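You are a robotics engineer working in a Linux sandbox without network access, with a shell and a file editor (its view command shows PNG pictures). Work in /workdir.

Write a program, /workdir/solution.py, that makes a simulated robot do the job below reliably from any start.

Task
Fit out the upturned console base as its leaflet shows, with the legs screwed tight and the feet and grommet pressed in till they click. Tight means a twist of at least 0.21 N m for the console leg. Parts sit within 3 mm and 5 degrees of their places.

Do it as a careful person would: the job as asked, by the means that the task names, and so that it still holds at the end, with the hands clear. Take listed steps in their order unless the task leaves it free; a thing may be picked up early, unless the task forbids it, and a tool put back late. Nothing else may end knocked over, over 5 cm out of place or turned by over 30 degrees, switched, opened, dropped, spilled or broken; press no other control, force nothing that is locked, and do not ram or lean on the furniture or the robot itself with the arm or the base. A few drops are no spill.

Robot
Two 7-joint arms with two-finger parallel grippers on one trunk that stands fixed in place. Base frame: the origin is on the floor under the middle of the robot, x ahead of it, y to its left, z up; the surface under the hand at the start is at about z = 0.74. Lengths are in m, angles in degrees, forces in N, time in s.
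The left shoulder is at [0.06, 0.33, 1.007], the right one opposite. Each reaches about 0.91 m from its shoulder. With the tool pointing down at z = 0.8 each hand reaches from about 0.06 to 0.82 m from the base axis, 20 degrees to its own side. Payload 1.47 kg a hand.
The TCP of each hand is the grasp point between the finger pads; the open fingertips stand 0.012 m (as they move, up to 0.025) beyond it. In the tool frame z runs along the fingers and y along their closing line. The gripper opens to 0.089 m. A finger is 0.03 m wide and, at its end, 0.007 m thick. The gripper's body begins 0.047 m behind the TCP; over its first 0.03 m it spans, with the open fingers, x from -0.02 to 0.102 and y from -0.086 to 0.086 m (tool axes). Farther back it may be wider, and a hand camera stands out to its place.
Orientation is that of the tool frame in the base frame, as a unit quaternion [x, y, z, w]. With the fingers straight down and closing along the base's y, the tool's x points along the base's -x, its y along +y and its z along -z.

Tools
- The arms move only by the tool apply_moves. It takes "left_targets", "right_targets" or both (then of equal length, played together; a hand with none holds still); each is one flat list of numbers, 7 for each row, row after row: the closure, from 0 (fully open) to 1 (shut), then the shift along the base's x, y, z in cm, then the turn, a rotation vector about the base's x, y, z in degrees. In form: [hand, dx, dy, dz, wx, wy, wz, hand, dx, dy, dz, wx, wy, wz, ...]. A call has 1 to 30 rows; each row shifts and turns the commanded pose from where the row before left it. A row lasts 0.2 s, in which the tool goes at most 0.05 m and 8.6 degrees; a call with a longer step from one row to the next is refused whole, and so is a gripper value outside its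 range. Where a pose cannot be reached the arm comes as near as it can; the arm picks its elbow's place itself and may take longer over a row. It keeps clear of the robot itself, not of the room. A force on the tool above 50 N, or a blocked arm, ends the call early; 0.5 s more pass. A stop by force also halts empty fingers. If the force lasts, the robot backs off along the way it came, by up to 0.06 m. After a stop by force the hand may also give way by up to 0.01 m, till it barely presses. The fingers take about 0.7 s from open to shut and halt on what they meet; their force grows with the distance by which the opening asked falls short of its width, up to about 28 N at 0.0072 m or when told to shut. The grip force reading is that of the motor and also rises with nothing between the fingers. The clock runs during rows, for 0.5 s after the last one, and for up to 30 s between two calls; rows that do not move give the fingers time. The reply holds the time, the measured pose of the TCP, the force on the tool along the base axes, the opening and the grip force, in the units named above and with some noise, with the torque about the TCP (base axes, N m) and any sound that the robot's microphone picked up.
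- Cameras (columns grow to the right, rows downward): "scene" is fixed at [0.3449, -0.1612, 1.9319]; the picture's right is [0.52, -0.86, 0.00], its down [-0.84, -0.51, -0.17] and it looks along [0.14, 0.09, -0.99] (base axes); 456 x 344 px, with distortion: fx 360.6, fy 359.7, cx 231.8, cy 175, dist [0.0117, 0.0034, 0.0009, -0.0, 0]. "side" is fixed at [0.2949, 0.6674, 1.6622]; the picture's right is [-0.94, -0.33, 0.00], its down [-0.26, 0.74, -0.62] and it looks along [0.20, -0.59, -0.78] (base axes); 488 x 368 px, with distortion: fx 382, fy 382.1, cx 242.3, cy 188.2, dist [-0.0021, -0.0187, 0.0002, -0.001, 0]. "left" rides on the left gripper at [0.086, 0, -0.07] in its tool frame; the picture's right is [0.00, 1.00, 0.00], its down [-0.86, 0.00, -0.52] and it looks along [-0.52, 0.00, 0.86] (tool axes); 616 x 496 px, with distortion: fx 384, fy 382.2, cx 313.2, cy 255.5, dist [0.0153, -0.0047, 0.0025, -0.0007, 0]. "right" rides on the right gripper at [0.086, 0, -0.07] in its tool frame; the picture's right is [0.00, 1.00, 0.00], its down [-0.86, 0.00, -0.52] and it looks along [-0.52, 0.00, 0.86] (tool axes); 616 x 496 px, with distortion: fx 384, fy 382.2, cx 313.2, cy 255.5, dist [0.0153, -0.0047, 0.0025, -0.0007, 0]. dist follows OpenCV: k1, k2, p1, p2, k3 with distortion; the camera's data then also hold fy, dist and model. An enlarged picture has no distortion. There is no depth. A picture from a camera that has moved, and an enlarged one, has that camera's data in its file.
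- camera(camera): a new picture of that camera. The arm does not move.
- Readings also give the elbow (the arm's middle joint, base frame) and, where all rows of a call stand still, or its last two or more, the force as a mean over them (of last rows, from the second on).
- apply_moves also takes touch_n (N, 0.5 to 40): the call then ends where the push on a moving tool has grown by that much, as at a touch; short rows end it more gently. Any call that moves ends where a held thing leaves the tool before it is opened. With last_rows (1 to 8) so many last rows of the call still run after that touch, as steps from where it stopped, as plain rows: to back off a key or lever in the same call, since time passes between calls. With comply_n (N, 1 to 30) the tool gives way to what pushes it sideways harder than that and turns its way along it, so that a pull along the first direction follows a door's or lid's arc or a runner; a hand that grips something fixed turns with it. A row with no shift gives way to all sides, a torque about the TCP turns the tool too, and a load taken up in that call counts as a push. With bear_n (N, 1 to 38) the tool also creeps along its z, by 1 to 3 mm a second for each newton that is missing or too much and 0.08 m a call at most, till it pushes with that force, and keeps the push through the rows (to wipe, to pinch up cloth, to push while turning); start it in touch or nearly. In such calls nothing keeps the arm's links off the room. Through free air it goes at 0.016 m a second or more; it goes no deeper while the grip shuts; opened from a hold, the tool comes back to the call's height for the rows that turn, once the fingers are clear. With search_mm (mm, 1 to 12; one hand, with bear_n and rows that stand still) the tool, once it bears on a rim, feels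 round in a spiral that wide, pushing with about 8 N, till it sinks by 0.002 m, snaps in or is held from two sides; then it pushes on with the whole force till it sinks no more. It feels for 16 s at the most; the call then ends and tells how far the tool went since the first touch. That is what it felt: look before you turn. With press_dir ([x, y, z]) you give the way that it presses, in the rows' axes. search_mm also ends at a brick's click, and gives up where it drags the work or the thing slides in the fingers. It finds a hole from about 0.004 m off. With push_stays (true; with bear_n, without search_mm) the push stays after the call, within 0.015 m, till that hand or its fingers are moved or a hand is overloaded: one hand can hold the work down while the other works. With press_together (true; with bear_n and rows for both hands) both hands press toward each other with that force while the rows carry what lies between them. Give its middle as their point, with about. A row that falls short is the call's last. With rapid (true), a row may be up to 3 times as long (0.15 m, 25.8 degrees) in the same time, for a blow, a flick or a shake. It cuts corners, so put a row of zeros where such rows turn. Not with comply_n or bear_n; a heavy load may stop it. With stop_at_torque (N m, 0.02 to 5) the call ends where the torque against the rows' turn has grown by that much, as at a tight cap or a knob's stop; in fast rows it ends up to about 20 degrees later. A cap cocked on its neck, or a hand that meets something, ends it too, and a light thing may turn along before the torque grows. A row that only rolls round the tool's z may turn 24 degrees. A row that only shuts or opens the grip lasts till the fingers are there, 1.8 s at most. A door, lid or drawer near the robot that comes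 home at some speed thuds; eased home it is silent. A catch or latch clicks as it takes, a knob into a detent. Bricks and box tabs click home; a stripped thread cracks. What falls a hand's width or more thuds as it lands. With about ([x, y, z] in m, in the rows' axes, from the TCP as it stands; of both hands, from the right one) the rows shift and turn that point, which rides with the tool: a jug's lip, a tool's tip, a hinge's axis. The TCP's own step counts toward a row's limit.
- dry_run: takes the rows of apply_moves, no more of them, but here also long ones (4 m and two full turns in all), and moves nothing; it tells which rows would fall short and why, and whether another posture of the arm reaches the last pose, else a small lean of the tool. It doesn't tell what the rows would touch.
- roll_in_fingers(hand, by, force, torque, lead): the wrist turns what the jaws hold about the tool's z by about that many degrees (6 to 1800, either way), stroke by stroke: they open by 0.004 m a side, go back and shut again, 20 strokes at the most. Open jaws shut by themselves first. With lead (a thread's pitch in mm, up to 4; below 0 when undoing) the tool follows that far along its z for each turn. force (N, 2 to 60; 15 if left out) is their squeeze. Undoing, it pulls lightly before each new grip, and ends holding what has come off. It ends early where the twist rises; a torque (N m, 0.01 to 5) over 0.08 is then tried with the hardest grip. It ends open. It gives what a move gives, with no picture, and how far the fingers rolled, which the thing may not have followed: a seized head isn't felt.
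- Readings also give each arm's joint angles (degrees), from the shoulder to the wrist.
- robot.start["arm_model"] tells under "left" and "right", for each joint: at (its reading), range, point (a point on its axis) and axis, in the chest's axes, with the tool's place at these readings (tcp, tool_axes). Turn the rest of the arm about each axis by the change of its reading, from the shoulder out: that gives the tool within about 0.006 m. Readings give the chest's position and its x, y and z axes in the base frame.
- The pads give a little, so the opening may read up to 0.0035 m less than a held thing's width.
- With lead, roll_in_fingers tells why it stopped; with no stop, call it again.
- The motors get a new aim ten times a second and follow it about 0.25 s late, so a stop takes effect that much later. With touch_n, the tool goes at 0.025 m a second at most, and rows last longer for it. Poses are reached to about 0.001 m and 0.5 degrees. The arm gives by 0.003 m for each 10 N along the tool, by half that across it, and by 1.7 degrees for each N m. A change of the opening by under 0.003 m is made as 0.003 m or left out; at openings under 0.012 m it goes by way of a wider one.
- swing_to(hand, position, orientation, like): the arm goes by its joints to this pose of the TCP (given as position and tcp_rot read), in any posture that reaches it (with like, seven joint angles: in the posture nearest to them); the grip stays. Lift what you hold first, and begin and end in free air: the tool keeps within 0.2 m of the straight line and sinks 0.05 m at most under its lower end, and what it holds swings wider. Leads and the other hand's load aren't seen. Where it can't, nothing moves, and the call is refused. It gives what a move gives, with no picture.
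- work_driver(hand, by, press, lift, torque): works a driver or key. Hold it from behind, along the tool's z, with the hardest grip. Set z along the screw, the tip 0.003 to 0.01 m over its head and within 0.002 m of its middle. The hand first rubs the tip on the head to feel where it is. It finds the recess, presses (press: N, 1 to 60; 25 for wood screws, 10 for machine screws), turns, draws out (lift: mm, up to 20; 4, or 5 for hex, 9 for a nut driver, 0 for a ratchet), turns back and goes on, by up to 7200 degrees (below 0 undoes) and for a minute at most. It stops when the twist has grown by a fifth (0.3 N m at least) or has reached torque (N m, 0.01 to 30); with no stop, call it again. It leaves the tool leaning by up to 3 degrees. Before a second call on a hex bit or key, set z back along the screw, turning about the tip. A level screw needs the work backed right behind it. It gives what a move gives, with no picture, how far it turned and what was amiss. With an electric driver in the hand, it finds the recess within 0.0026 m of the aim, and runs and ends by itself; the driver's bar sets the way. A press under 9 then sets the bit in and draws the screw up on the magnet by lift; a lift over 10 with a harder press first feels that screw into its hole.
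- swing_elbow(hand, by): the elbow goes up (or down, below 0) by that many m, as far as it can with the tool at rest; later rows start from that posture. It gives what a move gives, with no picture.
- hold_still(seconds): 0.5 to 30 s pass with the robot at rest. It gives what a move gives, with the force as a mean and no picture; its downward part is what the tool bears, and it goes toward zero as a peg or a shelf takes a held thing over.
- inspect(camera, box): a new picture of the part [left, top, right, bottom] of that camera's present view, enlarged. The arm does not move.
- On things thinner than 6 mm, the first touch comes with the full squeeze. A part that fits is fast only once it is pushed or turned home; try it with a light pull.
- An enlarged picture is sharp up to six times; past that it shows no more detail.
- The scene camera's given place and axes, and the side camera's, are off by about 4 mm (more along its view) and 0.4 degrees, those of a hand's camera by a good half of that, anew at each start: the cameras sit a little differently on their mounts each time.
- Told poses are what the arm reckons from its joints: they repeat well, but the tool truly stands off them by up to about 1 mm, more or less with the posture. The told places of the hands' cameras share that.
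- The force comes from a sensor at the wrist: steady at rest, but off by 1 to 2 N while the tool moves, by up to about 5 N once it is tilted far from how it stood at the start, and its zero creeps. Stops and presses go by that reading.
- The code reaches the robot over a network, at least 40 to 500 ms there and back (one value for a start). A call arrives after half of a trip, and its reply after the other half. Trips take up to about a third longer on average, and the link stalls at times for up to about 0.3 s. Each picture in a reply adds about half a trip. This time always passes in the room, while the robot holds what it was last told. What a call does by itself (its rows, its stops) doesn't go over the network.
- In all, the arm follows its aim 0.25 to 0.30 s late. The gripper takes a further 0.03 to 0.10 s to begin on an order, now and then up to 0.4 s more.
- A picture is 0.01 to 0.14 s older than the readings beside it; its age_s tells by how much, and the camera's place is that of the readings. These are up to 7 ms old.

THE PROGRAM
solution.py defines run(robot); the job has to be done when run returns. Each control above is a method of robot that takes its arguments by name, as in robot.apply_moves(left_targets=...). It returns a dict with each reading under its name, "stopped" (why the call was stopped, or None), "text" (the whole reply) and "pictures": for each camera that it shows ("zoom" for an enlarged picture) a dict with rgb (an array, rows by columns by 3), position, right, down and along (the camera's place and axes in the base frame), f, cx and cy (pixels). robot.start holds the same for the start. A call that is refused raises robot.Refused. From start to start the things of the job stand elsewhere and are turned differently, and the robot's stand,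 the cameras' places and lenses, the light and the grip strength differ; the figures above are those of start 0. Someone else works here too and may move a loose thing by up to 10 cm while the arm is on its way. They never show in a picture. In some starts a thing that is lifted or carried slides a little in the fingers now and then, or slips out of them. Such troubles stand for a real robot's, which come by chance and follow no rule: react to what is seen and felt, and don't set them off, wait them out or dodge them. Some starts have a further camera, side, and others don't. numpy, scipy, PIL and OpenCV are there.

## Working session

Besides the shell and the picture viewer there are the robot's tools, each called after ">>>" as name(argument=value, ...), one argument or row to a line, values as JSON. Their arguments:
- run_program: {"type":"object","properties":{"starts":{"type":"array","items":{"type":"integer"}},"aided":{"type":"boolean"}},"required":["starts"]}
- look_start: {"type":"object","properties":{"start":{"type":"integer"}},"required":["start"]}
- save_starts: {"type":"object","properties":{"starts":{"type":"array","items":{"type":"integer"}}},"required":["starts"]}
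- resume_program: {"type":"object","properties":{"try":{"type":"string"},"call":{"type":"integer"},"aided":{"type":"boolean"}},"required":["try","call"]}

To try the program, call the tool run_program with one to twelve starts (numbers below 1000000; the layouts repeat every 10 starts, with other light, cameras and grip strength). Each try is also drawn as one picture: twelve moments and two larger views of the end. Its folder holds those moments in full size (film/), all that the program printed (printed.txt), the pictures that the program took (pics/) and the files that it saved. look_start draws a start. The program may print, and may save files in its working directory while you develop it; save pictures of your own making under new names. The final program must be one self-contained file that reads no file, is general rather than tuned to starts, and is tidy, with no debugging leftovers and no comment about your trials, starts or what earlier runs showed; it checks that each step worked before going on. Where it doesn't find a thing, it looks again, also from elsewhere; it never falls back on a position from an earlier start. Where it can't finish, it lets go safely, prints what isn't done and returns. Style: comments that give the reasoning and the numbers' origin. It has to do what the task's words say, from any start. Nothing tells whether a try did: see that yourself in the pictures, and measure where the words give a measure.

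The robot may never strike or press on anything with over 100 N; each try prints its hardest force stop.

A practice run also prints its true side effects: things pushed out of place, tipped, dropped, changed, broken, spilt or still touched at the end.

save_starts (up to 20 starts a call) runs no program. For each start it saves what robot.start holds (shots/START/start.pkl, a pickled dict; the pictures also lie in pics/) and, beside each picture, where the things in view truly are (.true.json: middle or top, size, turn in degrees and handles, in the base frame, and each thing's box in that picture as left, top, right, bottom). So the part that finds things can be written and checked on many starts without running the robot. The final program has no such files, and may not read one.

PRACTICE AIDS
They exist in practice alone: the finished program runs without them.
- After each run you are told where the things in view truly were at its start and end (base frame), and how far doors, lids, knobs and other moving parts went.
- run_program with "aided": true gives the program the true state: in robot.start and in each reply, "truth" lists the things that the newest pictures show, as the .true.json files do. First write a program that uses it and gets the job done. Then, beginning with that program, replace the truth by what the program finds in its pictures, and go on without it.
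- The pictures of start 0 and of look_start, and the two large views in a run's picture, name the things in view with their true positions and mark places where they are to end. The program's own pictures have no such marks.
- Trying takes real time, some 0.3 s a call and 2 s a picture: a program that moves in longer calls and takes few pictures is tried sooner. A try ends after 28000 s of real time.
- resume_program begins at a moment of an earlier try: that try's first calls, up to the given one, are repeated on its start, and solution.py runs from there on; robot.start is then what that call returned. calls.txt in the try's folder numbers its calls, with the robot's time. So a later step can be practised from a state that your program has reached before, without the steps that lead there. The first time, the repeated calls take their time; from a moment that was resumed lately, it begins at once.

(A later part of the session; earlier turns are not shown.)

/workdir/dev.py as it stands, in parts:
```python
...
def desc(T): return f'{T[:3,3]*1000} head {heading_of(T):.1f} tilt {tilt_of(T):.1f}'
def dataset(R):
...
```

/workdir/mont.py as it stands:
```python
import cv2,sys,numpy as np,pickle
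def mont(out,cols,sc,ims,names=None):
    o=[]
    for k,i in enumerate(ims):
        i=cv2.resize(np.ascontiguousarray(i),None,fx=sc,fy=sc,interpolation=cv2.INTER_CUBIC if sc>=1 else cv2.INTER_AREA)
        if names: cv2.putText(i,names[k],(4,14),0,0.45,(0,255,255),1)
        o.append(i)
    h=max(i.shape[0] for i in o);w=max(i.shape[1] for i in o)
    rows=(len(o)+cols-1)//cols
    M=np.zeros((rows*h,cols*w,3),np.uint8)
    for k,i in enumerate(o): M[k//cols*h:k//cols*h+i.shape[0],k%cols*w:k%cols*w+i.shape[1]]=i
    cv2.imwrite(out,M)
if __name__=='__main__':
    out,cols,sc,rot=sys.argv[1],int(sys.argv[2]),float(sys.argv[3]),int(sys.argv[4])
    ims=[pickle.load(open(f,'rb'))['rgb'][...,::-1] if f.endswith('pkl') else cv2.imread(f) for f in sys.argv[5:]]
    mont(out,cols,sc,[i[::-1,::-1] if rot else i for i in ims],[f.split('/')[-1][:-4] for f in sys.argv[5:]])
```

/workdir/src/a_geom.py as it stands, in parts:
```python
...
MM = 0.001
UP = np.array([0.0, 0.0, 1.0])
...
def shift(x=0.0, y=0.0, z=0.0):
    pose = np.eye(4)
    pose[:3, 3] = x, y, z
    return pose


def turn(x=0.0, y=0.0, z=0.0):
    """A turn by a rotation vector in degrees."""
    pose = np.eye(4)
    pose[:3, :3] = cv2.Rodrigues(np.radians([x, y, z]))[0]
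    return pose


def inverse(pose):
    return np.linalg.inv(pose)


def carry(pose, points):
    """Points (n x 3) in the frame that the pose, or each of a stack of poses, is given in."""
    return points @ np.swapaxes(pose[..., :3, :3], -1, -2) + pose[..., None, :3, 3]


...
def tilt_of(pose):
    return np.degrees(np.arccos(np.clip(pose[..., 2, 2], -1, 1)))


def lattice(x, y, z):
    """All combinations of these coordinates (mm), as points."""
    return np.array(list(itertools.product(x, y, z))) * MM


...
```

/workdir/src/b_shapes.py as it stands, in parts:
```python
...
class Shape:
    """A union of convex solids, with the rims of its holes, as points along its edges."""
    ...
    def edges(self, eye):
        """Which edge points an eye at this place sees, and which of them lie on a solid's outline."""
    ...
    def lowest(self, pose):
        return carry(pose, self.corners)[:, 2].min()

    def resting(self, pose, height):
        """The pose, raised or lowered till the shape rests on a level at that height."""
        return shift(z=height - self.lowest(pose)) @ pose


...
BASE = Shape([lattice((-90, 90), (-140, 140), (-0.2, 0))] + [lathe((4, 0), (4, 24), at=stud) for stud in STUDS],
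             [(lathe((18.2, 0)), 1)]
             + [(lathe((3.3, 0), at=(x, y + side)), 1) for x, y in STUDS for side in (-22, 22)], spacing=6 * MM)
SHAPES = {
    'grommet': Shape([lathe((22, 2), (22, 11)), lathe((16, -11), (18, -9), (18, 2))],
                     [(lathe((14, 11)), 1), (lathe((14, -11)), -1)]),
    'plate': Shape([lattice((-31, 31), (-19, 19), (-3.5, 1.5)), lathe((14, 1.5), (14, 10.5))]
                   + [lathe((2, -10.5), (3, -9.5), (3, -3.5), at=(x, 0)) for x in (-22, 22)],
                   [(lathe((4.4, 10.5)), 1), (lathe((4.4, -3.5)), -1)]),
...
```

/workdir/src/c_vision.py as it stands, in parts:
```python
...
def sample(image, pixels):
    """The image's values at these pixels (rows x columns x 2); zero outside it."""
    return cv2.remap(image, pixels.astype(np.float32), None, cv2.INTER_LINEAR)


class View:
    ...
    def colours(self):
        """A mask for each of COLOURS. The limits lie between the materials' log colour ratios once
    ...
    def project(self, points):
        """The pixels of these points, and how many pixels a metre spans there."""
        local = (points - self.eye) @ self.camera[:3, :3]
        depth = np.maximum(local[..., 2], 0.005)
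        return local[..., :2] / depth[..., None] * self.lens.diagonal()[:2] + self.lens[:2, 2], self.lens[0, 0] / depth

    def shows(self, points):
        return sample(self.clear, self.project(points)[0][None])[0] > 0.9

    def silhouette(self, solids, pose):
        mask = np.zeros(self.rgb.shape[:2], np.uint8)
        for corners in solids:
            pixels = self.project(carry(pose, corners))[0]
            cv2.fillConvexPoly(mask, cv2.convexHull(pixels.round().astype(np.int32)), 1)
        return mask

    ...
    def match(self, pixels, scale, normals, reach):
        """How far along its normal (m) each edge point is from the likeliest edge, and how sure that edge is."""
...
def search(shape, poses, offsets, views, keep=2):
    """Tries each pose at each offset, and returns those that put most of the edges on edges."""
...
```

View /workdir/v/a.png

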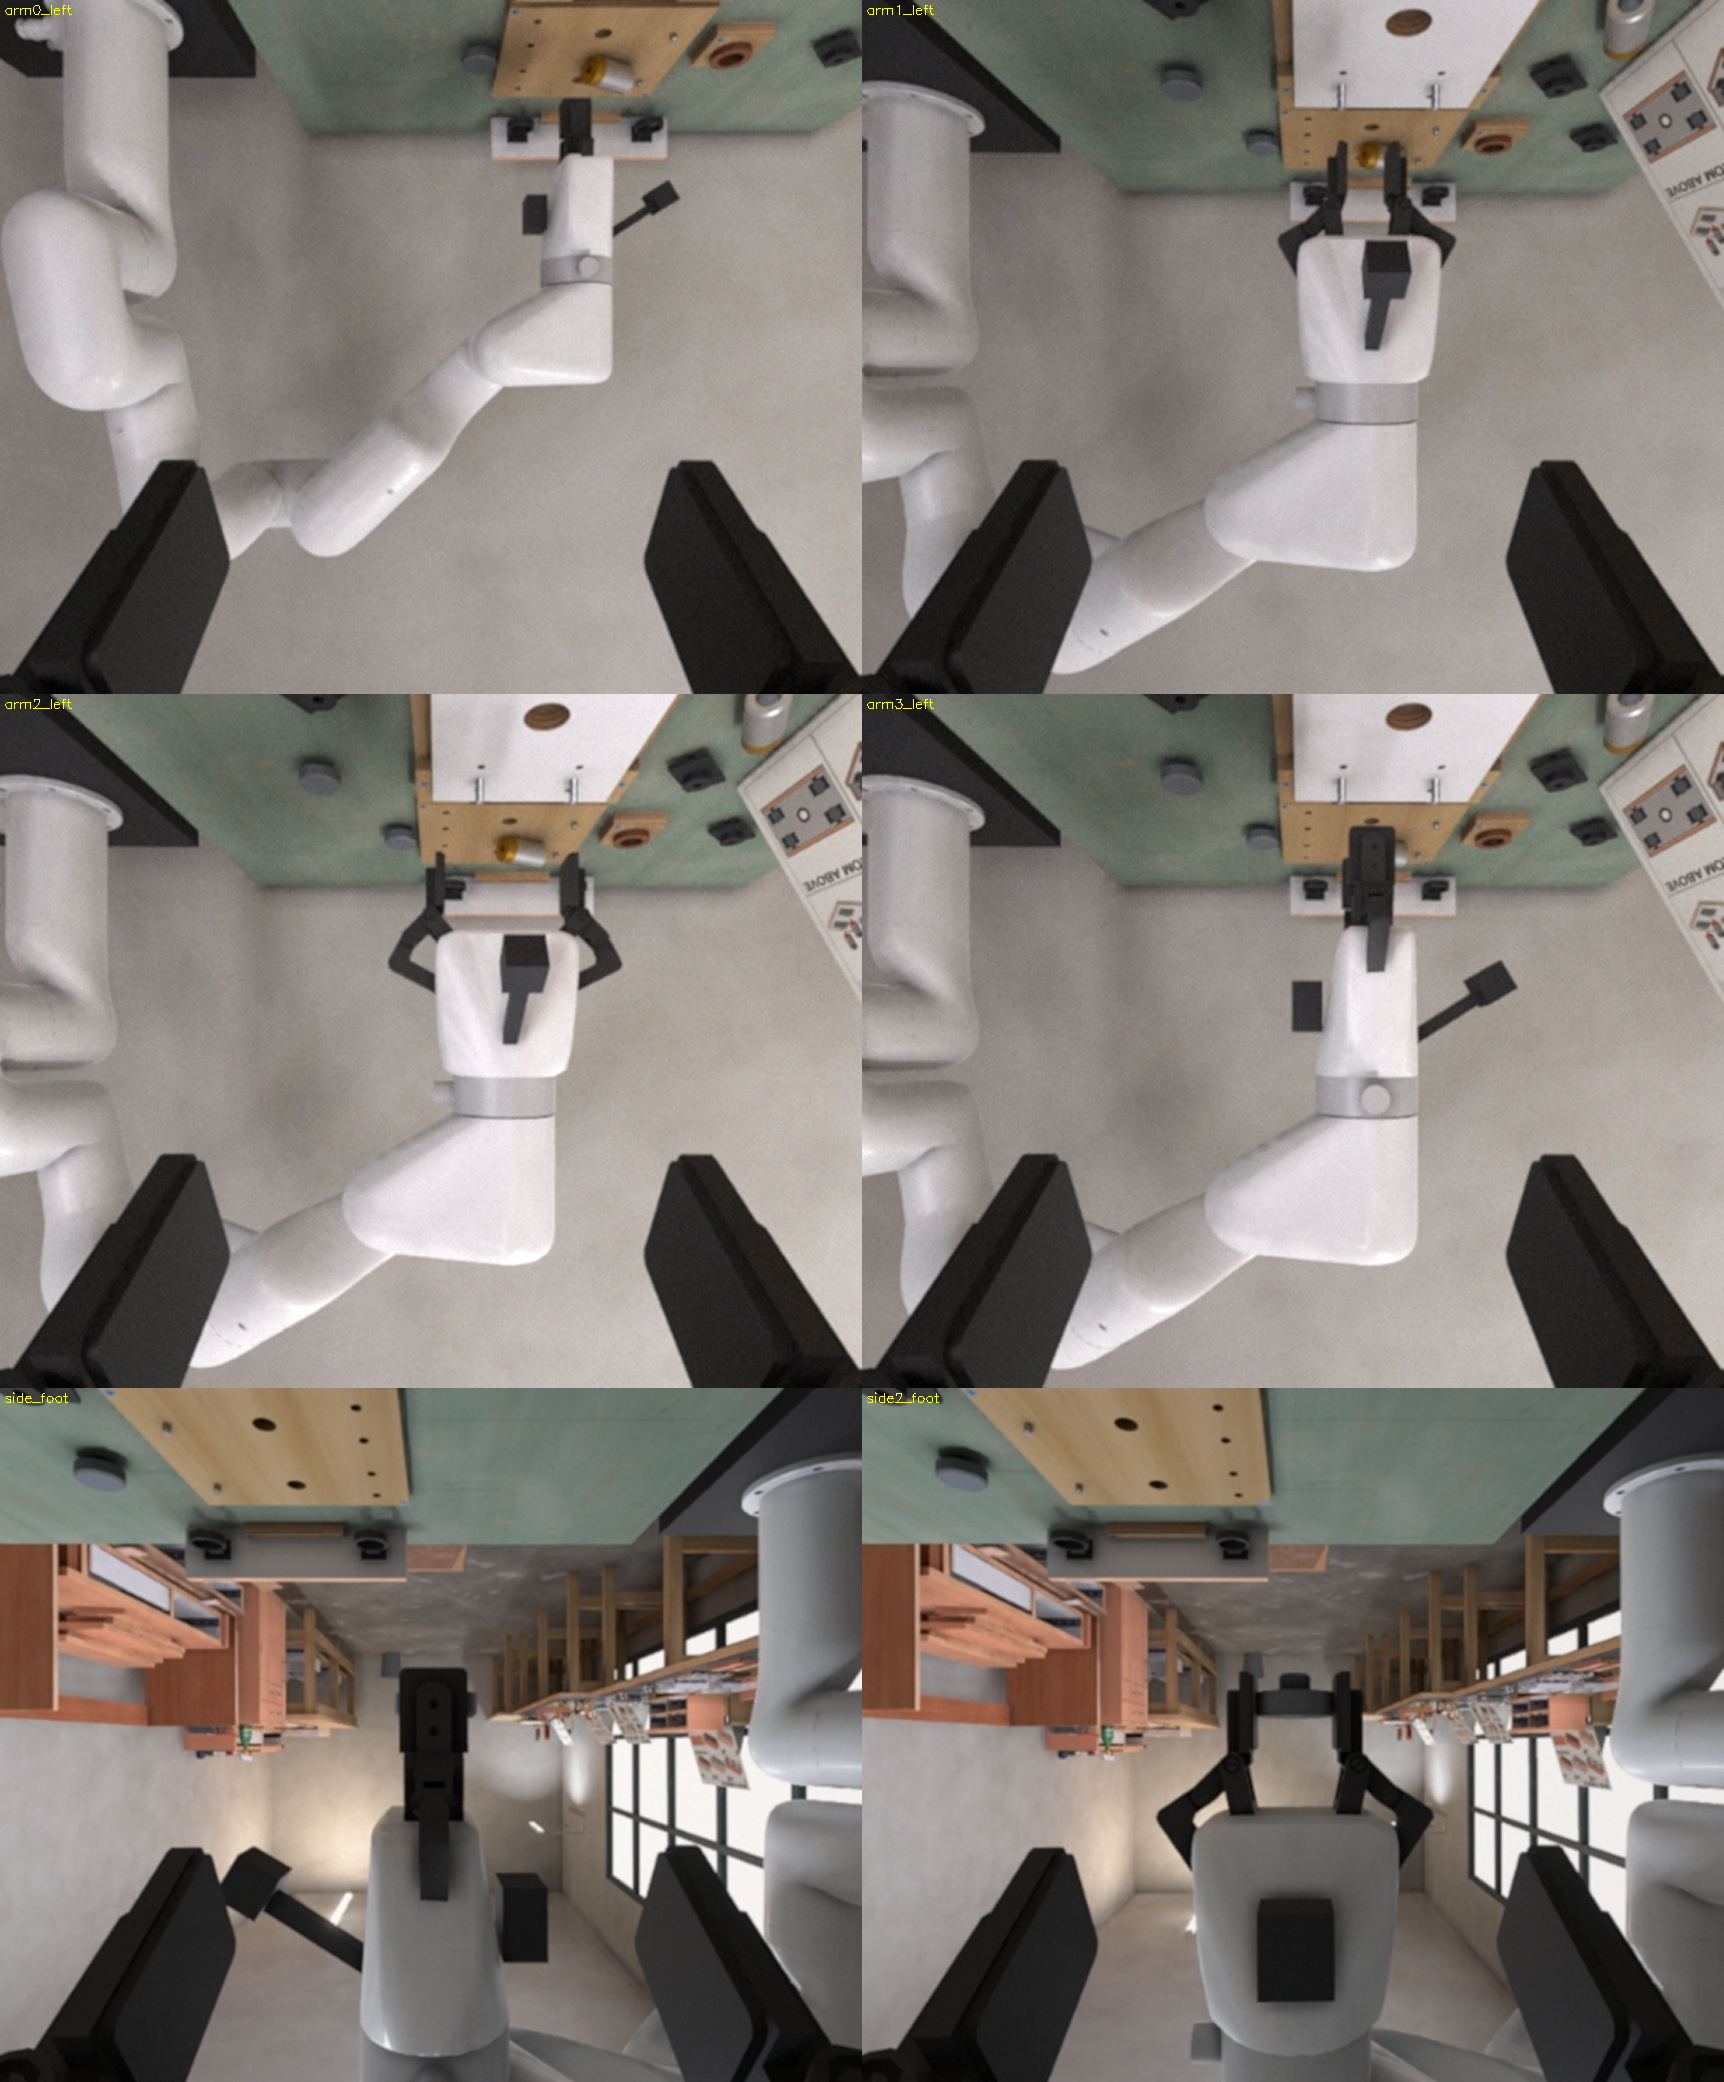

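```bash
cd /workdir; cat > src/d_bench.py <<'E'
# ---------------------------------------------------------------- the bench

CELL = 2 * MM
GRID = np.dstack(np.meshgrid(np.arange(0.0, 1.1, CELL), np.arange(-0.8, 0.8, CELL), 0.0, indexing='ij'))
JIG = Shape([lattice((-106, 106), (-156, 156), (-30, -6))], spacing=1.0)

# The ways a part can lie, as turns about its own x, the likely ones first. They follow from the
# shapes: a plate tips from its pins onto a long edge, a foot from its stem onto its rim.
RESTS = {'grommet': ((0, 180), (72, 90)),
         'plate': ((0, 23, -23), (180, 120, -120, 90, -90)),
         'leg': ((90,), (0, 180)),
         'plinth': ((0,), (180, -22, -154, 90, -90)),
         'foot': ((0, 180), (35, 90))}
PAINT = {'grommet': ['red'], 'plate': ['dark', 'light'], 'leg': ['brass', 'dark', 'light', 'red'],
         'plinth': ['red', 'dark', 'light'], 'foot': ['dark', 'light']}
# Shares of a part's edges that pictures bear out: enough to believe in it, and to look no further.
LIKELY, SURE = 0.45, 0.65


@dataclass(eq=False)
class Part:
    kind: str
    pose: np.ndarray
    fitted: bool = False

    @property
    def shape(self):
        return SHAPES[self.kind]


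def cells(points):
    """The index of the grid cell under each point."""
    index = np.rint((points[..., :2] - GRID[0, 0, :2]) / CELL).astype(int)
    return index[..., 0].clip(0, GRID.shape[0] - 1), index[..., 1].clip(0, GRID.shape[1] - 1)


def widened(heights, margin):
    size = 2 * round(margin / CELL) + 1
    return cv2.dilate(heights.astype(np.float32), cv2.getStructuringElement(cv2.MORPH_ELLIPSE, (size, size)))


def patches(mask):
    """The convex outline (column, row) of each connected patch of a grid mask, the largest first."""
    contours = cv2.findContours(mask.astype(np.uint8), cv2.RETR_EXTERNAL, cv2.CHAIN_APPROX_SIMPLE)[0]
    return sorted(map(cv2.convexHull, contours), key=cv2.contourArea, reverse=True)


def rectangle(outline, height):
    """The rectangle round a patch: its pose, with x along it, its length and its width."""
    (column, row), (width, length), angle = cv2.minAreaRect(outline)
    middle = GRID[0, 0] + [row * CELL, column * CELL, height]
    return shift(*middle) @ turn(z=90 * (width > length) - angle), max(width, length) * CELL, min(width, length) * CELL


def plan_view(views, height):
    """For each colour, the share of the views that show it over each cell at this height.
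    The views agree on a thing only at its true height."""
    total, count = np.zeros((*GRID.shape[:2], len(COLOURS)), np.float32), 1e-6
    for view in views:
        pixels = view.project(GRID + height * UP)[0]
        shown = sample(view.clear, pixels)[..., None]
        total, count = total + shown * sample(view.colours, pixels), count + shown
    return dict(zip(COLOURS, np.moveaxis(total / count, 2, 0)))


def stamp(heights, shape, pose):
    """Raises a height map to the top of the shape."""
    for corners, planes in zip(shape.solids, shape.planes):
        rows, columns = cells(carry(pose, corners))
        window = slice(rows.min(), rows.max() + 1), slice(columns.min(), columns.max() + 1)
        planes = planes @ inverse(pose)
        rise = planes[:, 2] + 1e-9
        crossing = -(GRID[window] @ planes[:, :3].T + planes[:, 3]) / rise
        top, bottom = crossing[..., rise > 0].min(axis=2), crossing[..., rise < 0].max(axis=2)
        heights[window] = np.maximum(heights[window], np.where(top > bottom, top, 0))


def belief(part, support, views):
    """The edges' support for a part, times the share of its outline that is filled with its colours."""
    paint = [COLOURS.index(name) for name in PAINT[part.kind]]
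    inside = [view.colours[view.silhouette(part.shape.solids, part.pose) * view.clear > 0][:, paint].sum(axis=1)
              for view in views]
    return support * np.concatenate(inside + [[0]]).mean()


def best_views(views, points):
    """The three views that show most of these points, and from nearest."""
    shown = [view for view in views if view.shows(points).mean() > 0.4]
    return sorted(shown, key=lambda view: np.linalg.norm(view.eye - points.mean(axis=0)) - view.shows(points).mean())[:3]


class Bench:
    """What lies where: the fixed things as a height map, and the parts."""

    def __init__(self, base):
        self.base, self.parts = base, []
        self.level = JIG.lowest(base)
        self.fixed = np.full(GRID.shape[:2], self.level, np.float32)
        self.bare = self.open = np.ones(GRID.shape[:2], bool)

    def relief(self, without=None):
        heights = self.fixed.copy()
        for part in self.parts:
            if part is not without:
                stamp(heights, part.shape, part.pose)
        return heights

    def loose(self, kind):
        return [part for part in self.parts if part.kind == kind and not part.fitted]

    def map_fixtures(self, views):
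        ground, trays = plan_view(views, self.level), plan_view(views, self.level + 14 * MM)
        top = cv2.fillConvexPoly(np.zeros(GRID.shape[:2], np.uint8), patches(ground['green'] > 0.5)[0], 1) > 0
        heights = np.zeros(GRID.shape[:2], np.float32)
        for outline in patches(ndimage.binary_opening(top & (trays['wood'] > 0.6))):
            # Trays are 12 mm high, the small block and the rails 16 mm; anything smaller is a stain.
            area = cv2.contourArea(outline) * CELL ** 2
            if area > 0.03 ** 2:
                cv2.fillConvexPoly(heights, outline, 0.012 if area > 0.1 ** 2 else 0.016)
        for outline in patches((heights > 0) & (trays['dark'] + trays['light'] > 0.3)):
            # Steel pegs stand 8 mm out of the trays.
            if cv2.contourArea(outline) * CELL ** 2 < 0.011 ** 2:
                cv2.circle(heights, np.rint(outline.mean(axis=(0, 1))).astype(int).tolist(), 2, 0.020, -1)

        # The leaflet is the one wide thing behind the base. It leans back by 28 degrees and is 0.28 m high.
        covered = top & (ground['green'] + ground['wood'] < 0.3) & (GRID[..., 0] > self.base[0, 3] + 0.15)
        leaflet = np.maximum.accumulate(ndimage.binary_opening(covered, np.ones((15, 75))), axis=0)
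        heights = np.maximum(heights, np.minimum(1.9 * CELL * np.cumsum(leaflet, axis=0), 0.3))
        # A wall stands 30 mm from the bench's right end.
        right_end = np.median(GRID[0, np.argmax(top[top.any(axis=1)], axis=1), 1])
        heights[:, GRID[0, :, 1] < right_end - 0.031] = 2.0

        self.fixed = heights + self.level
        stamp(self.fixed, JIG, self.base)
        stamp(self.fixed, BASE, self.base)
        self.open = top & ~leaflet
        self.bare = self.open & (self.fixed < self.level + MM)

    def find_parts(self, views, counts):
        """Finds the loose parts anew: patches of their colours tell where to look, their edges how they lie."""
        self.parts = [part for part in self.parts if part.fitted]
        plans = [plan_view(views, self.level + height * MM) for height in (12, 26, 42, 64)]
        on_base = np.zeros(GRID.shape[:2])
        stamp(on_base, JIG, self.base)
        for plan in plans:
            # Glare can make a dark part look light; on the white base only dark tells.
            plan['grey'] = plan['dark'] + plan['light'] * (on_base == 0)

        def keep(candidates):
            for score, part in sorted(candidates, key=lambda candidate: -candidate[0]):
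                apart = all(np.linalg.norm(part.pose[:3, 3] - other.pose[:3, 3]) > 0.022 for other in self.parts)
                if score > LIKELY and apart and sum(other.kind == part.kind for other in self.parts) < counts[part.kind]:
                    self.parts.append(part)
                    LOG('found', part.kind, round(score, 2), DESC(part.pose))
                elif score > 0.3: LOG('  dropped', part.kind, round(score, 2), DESC(part.pose))

        for plan in (plans[3], plans[0]):
            if sum(part.kind == 'plinth' for part in self.parts) < counts['plinth']:
                strips = [rectangle(outline, 0) for outline in patches(self.vacant() & (plan['red'] > 0.55))[:6]]
                keep([self.identify(['plinth'], pose, views) for pose, length, _ in strips if length > 0.2])
        for colour, size, share, kinds in (('brass', 8, 0.1, ['leg']), ('red', 15, 0.2, ['grommet']),
                                           ('grey', 13, 0.35, ['foot', 'plate'])):
            density = np.max([cv2.GaussianBlur(plan[colour] * self.vacant(), (0, 0), size * MM / CELL)
                              for plan in plans[:3]], axis=0)
            spots = GRID[(density > share) & (density == widened(density, 0.016))]
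            keep([self.identify(kinds, shift(*spot), views) for spot in spots])

    def vacant(self):
        """Where a part that isn't known yet may lie."""
        return self.open & (widened(self.relief() > self.fixed, 4 * MM) == 0)

    def identify(self, kinds, spot, views):
        """The part of one of these kinds that best explains a patch of colour, with the belief in it."""
        ground = self.relief()[cells(carry(spot, lattice(range(-24, 25, 8), range(-24, 25, 8), [0])))]
        low, high = np.percentile(np.minimum(ground, self.level + 0.045), [10, 90])
        # Stems and pins sink up to 10 mm into the trays' holes.
        rises = np.arange(max(self.level, low - 10 * MM), high + 3 * MM, 4 * MM) / MM
        best = 0.0, Part(kinds[0], spot)
        for likelihood, kind in itertools.product(range(2), kinds):
            shape = SHAPES[kind]
            # The patch marks a leg's brass end, and the middle of the other parts.
            marked = shift(z=24 * MM * (kind == 'leg'))
            near = best_views(views, carry(shape.resting(spot, high), shape.points))
            span = np.arange(-18, 19, 3) if kind in ('leg', 'plinth') else np.arange(-9, 10, 3)
            for tilt in RESTS[kind][likelihood]:
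                headings = ((-1.5, 0, 1.5, 178.5, 180, 181.5) if kind == 'plinth' else range(0, 180, 12) if kind == 'plate'
                            else range(0, 360, 10) if tilt % 180 else [0])
                poses = [shape.resting(spot @ turn(z=heading) @ turn(x=tilt) @ marked, 0) for heading in headings]
                for pose in search(shape, poses, lattice(span, span, rises), near):
                    pose, support = fit(shape, pose, near)
                    part = Part(kind, pose)
                    best = max(best, (belief(part, support, near), part), key=lambda candidate: candidate[0])
            if best[0] > SURE:
                break
        return best


E
cat >> dev.py <<'E'
DESC=desc
def LOG(*a): print(*a)
E
cat > c6.py <<'E'
import dev
from dev import *
COUNTS=dict(grommet=1,plate=4,leg=4,plinth=2,foot=4)
KIND={'cable grommet':'grommet','leg plate':'plate','console leg':'leg','plinth board':'plinth','glide foot':'foot'}
ims=[];log=[]
dev.LOG=lambda *a: log.append(a)
for R in sys.argv[1:]:
    T,D=dataset(R);vs=D['left']['views']+D['right']['views'];t0=time.time();log.clear()
    B=Bench(D['right']['b']);B.map_fixtures(vs);t1=time.time();B.find_parts(vs,COUNTS)
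    print(R,len(B.parts),'time',round(t1-t0,1),round(time.time()-t1,1),'wall',round(GRID[0,(B.fixed[0]>1.5).sum(),1]-B.base[1,3],4))
    sc={a[3]:a[2] for a in log};o=[]
    for t in T:
        if t['name'] not in KIND: continue
        k=KIND[t['name']];c=lambda p:(p.pose@shift(y=0.026*(k=='plinth')))[:3,3]-t['centre']
        P=[p for p in B.parts if p.kind==k]
        if not P: print('MISSING',t);continue
        p=min(P,key=lambda p:np.linalg.norm(c(p)));e=np.linalg.norm(c(p))*1000
        o.append(f"{k[:3]} {sc[desc(p.pose)]:.2f} {e:.1f}mm {tilt_of(p.pose)-t['tilt']:.0f}d"+(' !!!' if e>3.5 else ''))
    print('  ',' | '.join(o))
    for a in log:
        if 'drop' in a[0]: print(*a)
    pickle.dump(dict(fixed=B.fixed,base=B.base,bare=B.bare,open=B.open,parts=[(p.kind,p.pose) for p in B.parts]),open(R+'/bench.pk','wb'))
    ims.append(cv2.applyColorMap(np.clip((B.relief()-B.level)*3500+20*B.bare,0,255).astype(np.uint8),cv2.COLORMAP_TURBO)[::-1,::-1][40:470])
mont('v/a.png',2,1.1,ims[:6])
E
python3 c6.py runs/006_start{6,8,22,4}
```

```text
runs/006_start6 11 time 0.8 37.6 wall -0.5511
MISSING {'name': 'console leg', 'centre': [0.433, 0.061, 0.756], 'size': [0.032, 0.032, 0.06], 'yaw': -19.0, 'tilt': 90, 'foot_top_z': [0.74, 0.772], 'box': [251, 68, 303, 148]}
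MISSING {'name': 'console leg', 'centre': [0.514, -0.183, 0.768], 'size': [0.032, 0.032, 0.06], 'yaw': -173.0, 'tilt': 90, 'foot_top_z': [0.752, 0.784], 'box': [-6, 164, 62, 233]}
MISSING {'name': 'console leg', 'centre': [0.569, 0.231, 0.768], 'size': [0.032, 0.032, 0.06], 'yaw': -95.0, 'tilt': 90, 'foot_top_z': [0.752, 0.784], 'box': [410, 229, 477, 263]}
MISSING {'name': 'console leg', 'centre': [0.63, -0.213, 0.768], 'size': [0.032, 0.032, 0.06], 'yaw': -145.0, 'tilt': 90, 'foot_top_z': [0.752, 0.784], 'box': [5, 266, 76, 322]}
   gro 0.61 1.1mm 1d | foo 0.49 1.5mm 0d | foo 0.52 0.6mm 5d | foo 0.49 0.6mm 5d | foo 0.50 1.0mm 3d | pla 0.52 1.7mm 1d | pla 0.62 0.9mm 1d | pla 0.66 1.0mm 2d | pla 0.54 1.7mm 1d | pli 0.59 1.6mm 1d | pli 0.56 2.0mm 1d
  dropped leg 0.43 [ 513.83 -183.58  767.24] head -83.4 tilt 90.7
  dropped leg 0.42 [434.06  60.27 755.4 ] head 70.2 tilt 92.2
  dropped leg 0.41 [570.21 231.61 767.69] head 174.6 tilt 90.9
  dropped leg 0.39 [ 629.85 -214.64  766.7 ] head -55.0 tilt 91.1
  dropped foot 0.34 [818.2   90.3  764.14] head -90.0 tilt 101.4
  dropped foot 0.32 [810.29 150.64 799.87] head -91.1 tilt 101.4
  dropped foot 0.3 [ 809.28 -135.46  777.7 ] head -89.9 tilt 101.1
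runs/006_start8 13 time 0.8 35.0 wall -0.5517
   gro 0.63 1.0mm 1d | leg 0.48 71.3mm 2d !!! | leg 0.48 0.8mm 0d | leg 0.48 0.1mm 2d | leg 0.48 106.7mm 0d !!! | foo 0.50 0.7mm 8d | foo 0.54 0.9mm 2d | foo 0.58 1.3mm 3d | foo 0.48 4.5mm 1d !!! | pla 0.60 0.3mm 2d | pla 0.60 0.7mm 2d | pla 0.58 0.5mm 1d | pla 0.55 0.9mm 2d | pli 0.63 1.4mm 0d | pli 0.58 0.8mm 1d
  dropped leg 0.41 [638.81 252.7  768.86] head -86.8 tilt 90.3
  dropped leg 0.41 [ 512.96 -329.41  766.84] head -150.4 tilt 89.7
  dropped grommet 0.55 [ 625.63 -437.29  798.  ] head -174.0 tilt 98.8
  dropped grommet 0.34 [ 566.29 -446.29  787.44] head 6.7 tilt 77.6
  dropped foot 0.37 [820.57  77.09 764.55] head -90.1 tilt 103.5
  dropped plate 0.35 [ 685.98 -545.58  755.28] head -3.9 tilt 114.8
  dropped plate 0.33 [ 809.96 -177.67  797.87] head 87.4 tilt 89.2
runs/006_start22 12 time 1.1 33.0 wall -0.5533
   gro 0.48 1.7mm 3d | leg 0.46 1.5mm 0d | leg 0.46 430.1mm 0d !!! | leg 0.46 169.4mm 0d !!! | leg 0.46 507.6mm 0d !!! | foo 0.45 1.5mm 9d | foo 0.53 1.5mm 2d | foo 0.60 2.5mm 3d | foo 0.46 1.5mm 7d | pla 0.56 1.9mm 1d | pla 0.53 1.5mm 1d | pla 0.56 1.1mm 1d | pla 0.59 1.6mm -0d | pli 0.52 1.8mm 0d | pli 0.51 2.0mm 0d
  dropped leg 0.41 [ 746.58 -482.79  757.23] head 105.0 tilt 92.1
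  dropped leg 0.4 [787.91 109.55 756.7 ] head 100.0 tilt 88.9
  dropped leg 0.38 [719.93  48.01 754.13] head 160.3 tilt 91.4
  dropped plate 0.31 [ 823.13 -194.99  775.29] head 85.7 tilt 88.7
  dropped foot 0.3 [797.21 109.96 761.02] head 11.1 tilt 84.2
runs/006_start4 14 time 0.8 33.4 wall -0.5515
   gro 0.54 1.4mm 2d | leg 0.49 1.7mm 2d | leg 0.47 1.2mm 0d | leg 0.45 2.0mm -0d | leg 0.47 56.7mm 0d !!! | foo 0.52 0.7mm 10d | foo 0.49 1.0mm 5d | foo 0.49 1.0mm 1d | foo 0.50 1.1mm 2d | pla 0.61 0.6mm 1d | pla 0.55 1.0mm 3d | pla 0.54 2.0mm 2d | pla 0.65 1.2mm 1d | pli 0.57 1.8mm 0d | pli 0.50 1.6mm 0d
  dropped leg 0.33 [617.56 228.9  768.18] head -99.3 tilt 88.8
  dropped grommet 0.5 [624.71 432.7  809.12] head -179.8 tilt 71.4
  dropped grommet 0.44 [581.25 441.64 782.91] head 179.3 tilt 71.5
  dropped foot 0.32 [658.71 247.01 767.48] head -98.4 tilt 88.4
```

View /workdir/v/a.png

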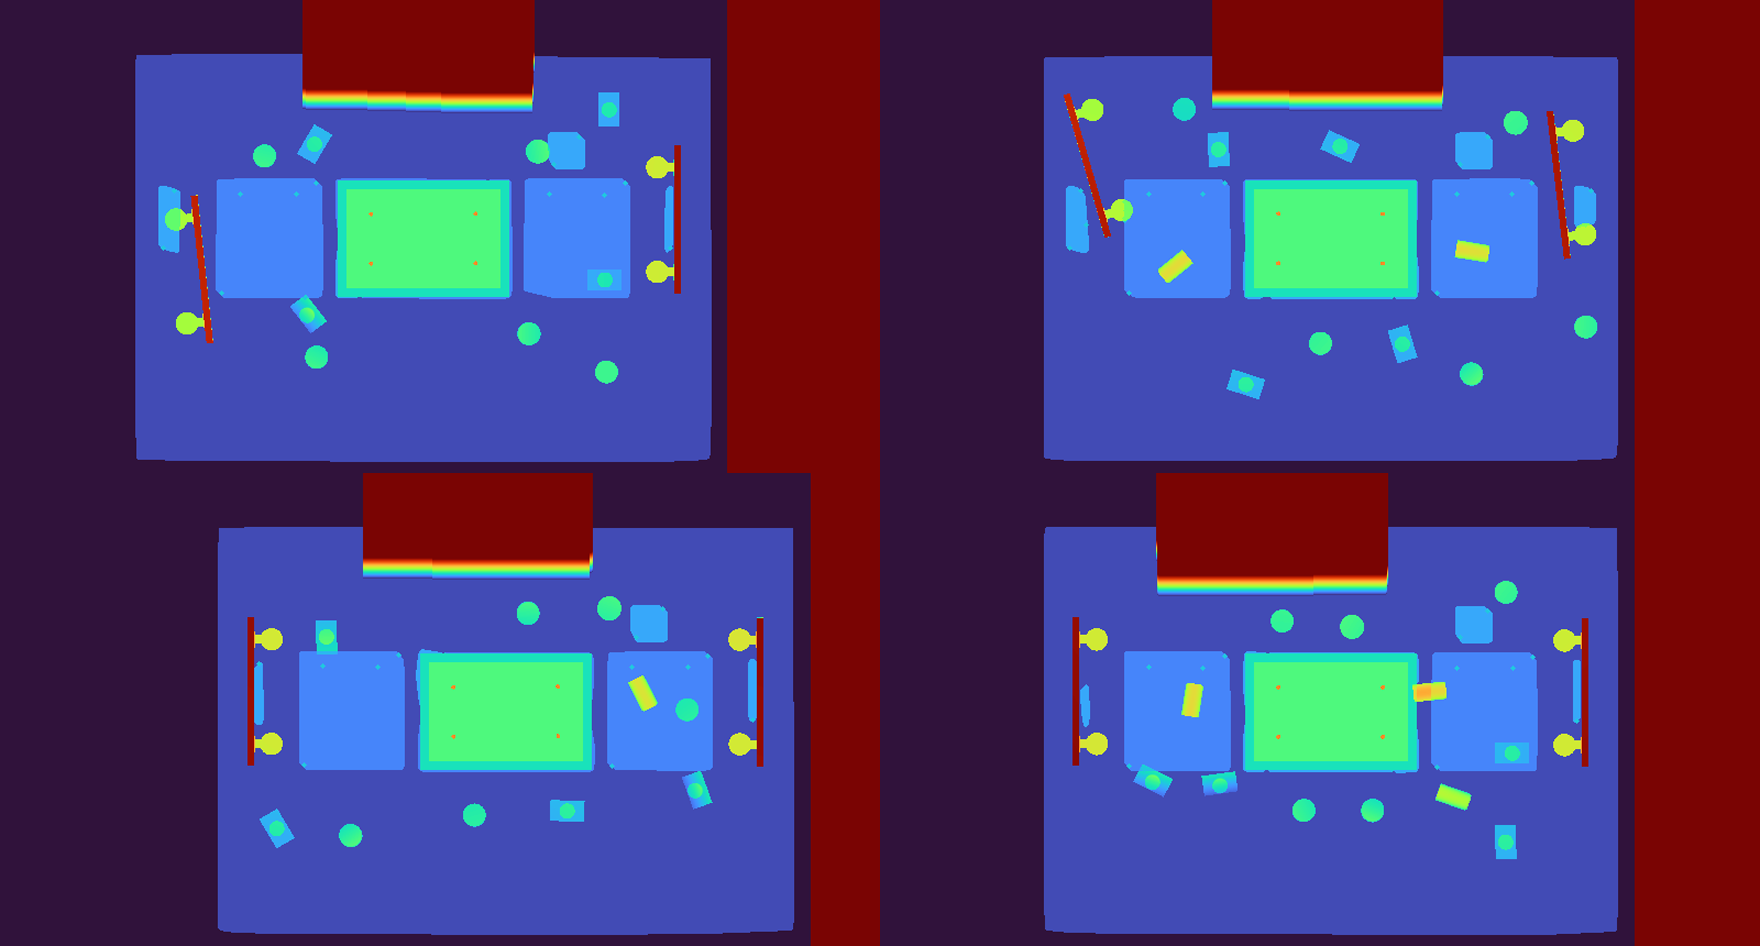

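```bash
cd /workdir; cat > c7.py <<'E'
from dev import *
def crop(v,items,P,rad=0.045,size=330):
    px,s=v.project(np.array([P]));h=rad*s[0];k=size/(2*h);M=np.array([[k,0,-k*(px[0,0]-h)],[0,k,-k*(px[0,1]-h)]])
    im=cv2.warpAffine(np.clip(v.rgb[...,::-1]*1.2,0,255).astype(np.uint8),M,(size,size),flags=cv2.INTER_CUBIC)
    for sh,T in items:
        Q,p,s,n,o=v.edges(sh,T)
        if len(p)<2: continue
        g,m=v.match(p,s,n,0.6*MM)
        for q,mm in zip(p@M[:,:2].T+M[:,2],m): cv2.circle(im,(int(q[0]*16),int(q[1]*16)),20,(0,int(255*mm),int(255*(1-mm))),-1,cv2.LINE_AA,4)
    return im
if __name__=='__main__':
  ims=[];nm=[]
  for R in ('runs/006_start6','runs/006_start8'):
    T,D=dataset(R);vs=D['left']['views']+D['right']['views']
    for t in T:
        if t['name']=='console leg': k='leg';P=shift(*t['centre'])@turn(z=t['yaw']+90)@turn(x=90)
        elif t['name']=='glide foot': k='foot';P=shift(*t['centre'])
        else: continue
        near=best_views(vs,carry(P,SHAPES[k].points));P,s=fit(SHAPES[k],P,near,reaches=(1.5,1,.6,.6),give=(3,3,3,1,1,1))
        for v in near[:2 if k=='leg' else 1]: ims.append(crop(v,[(SHAPES[k],P)],P[:3,3]));nm.append(f'{s:.2f}')
  mont('v/a.png',6,1,ims,nm)
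E
python3 c7.py
```

```text
(no output)
```

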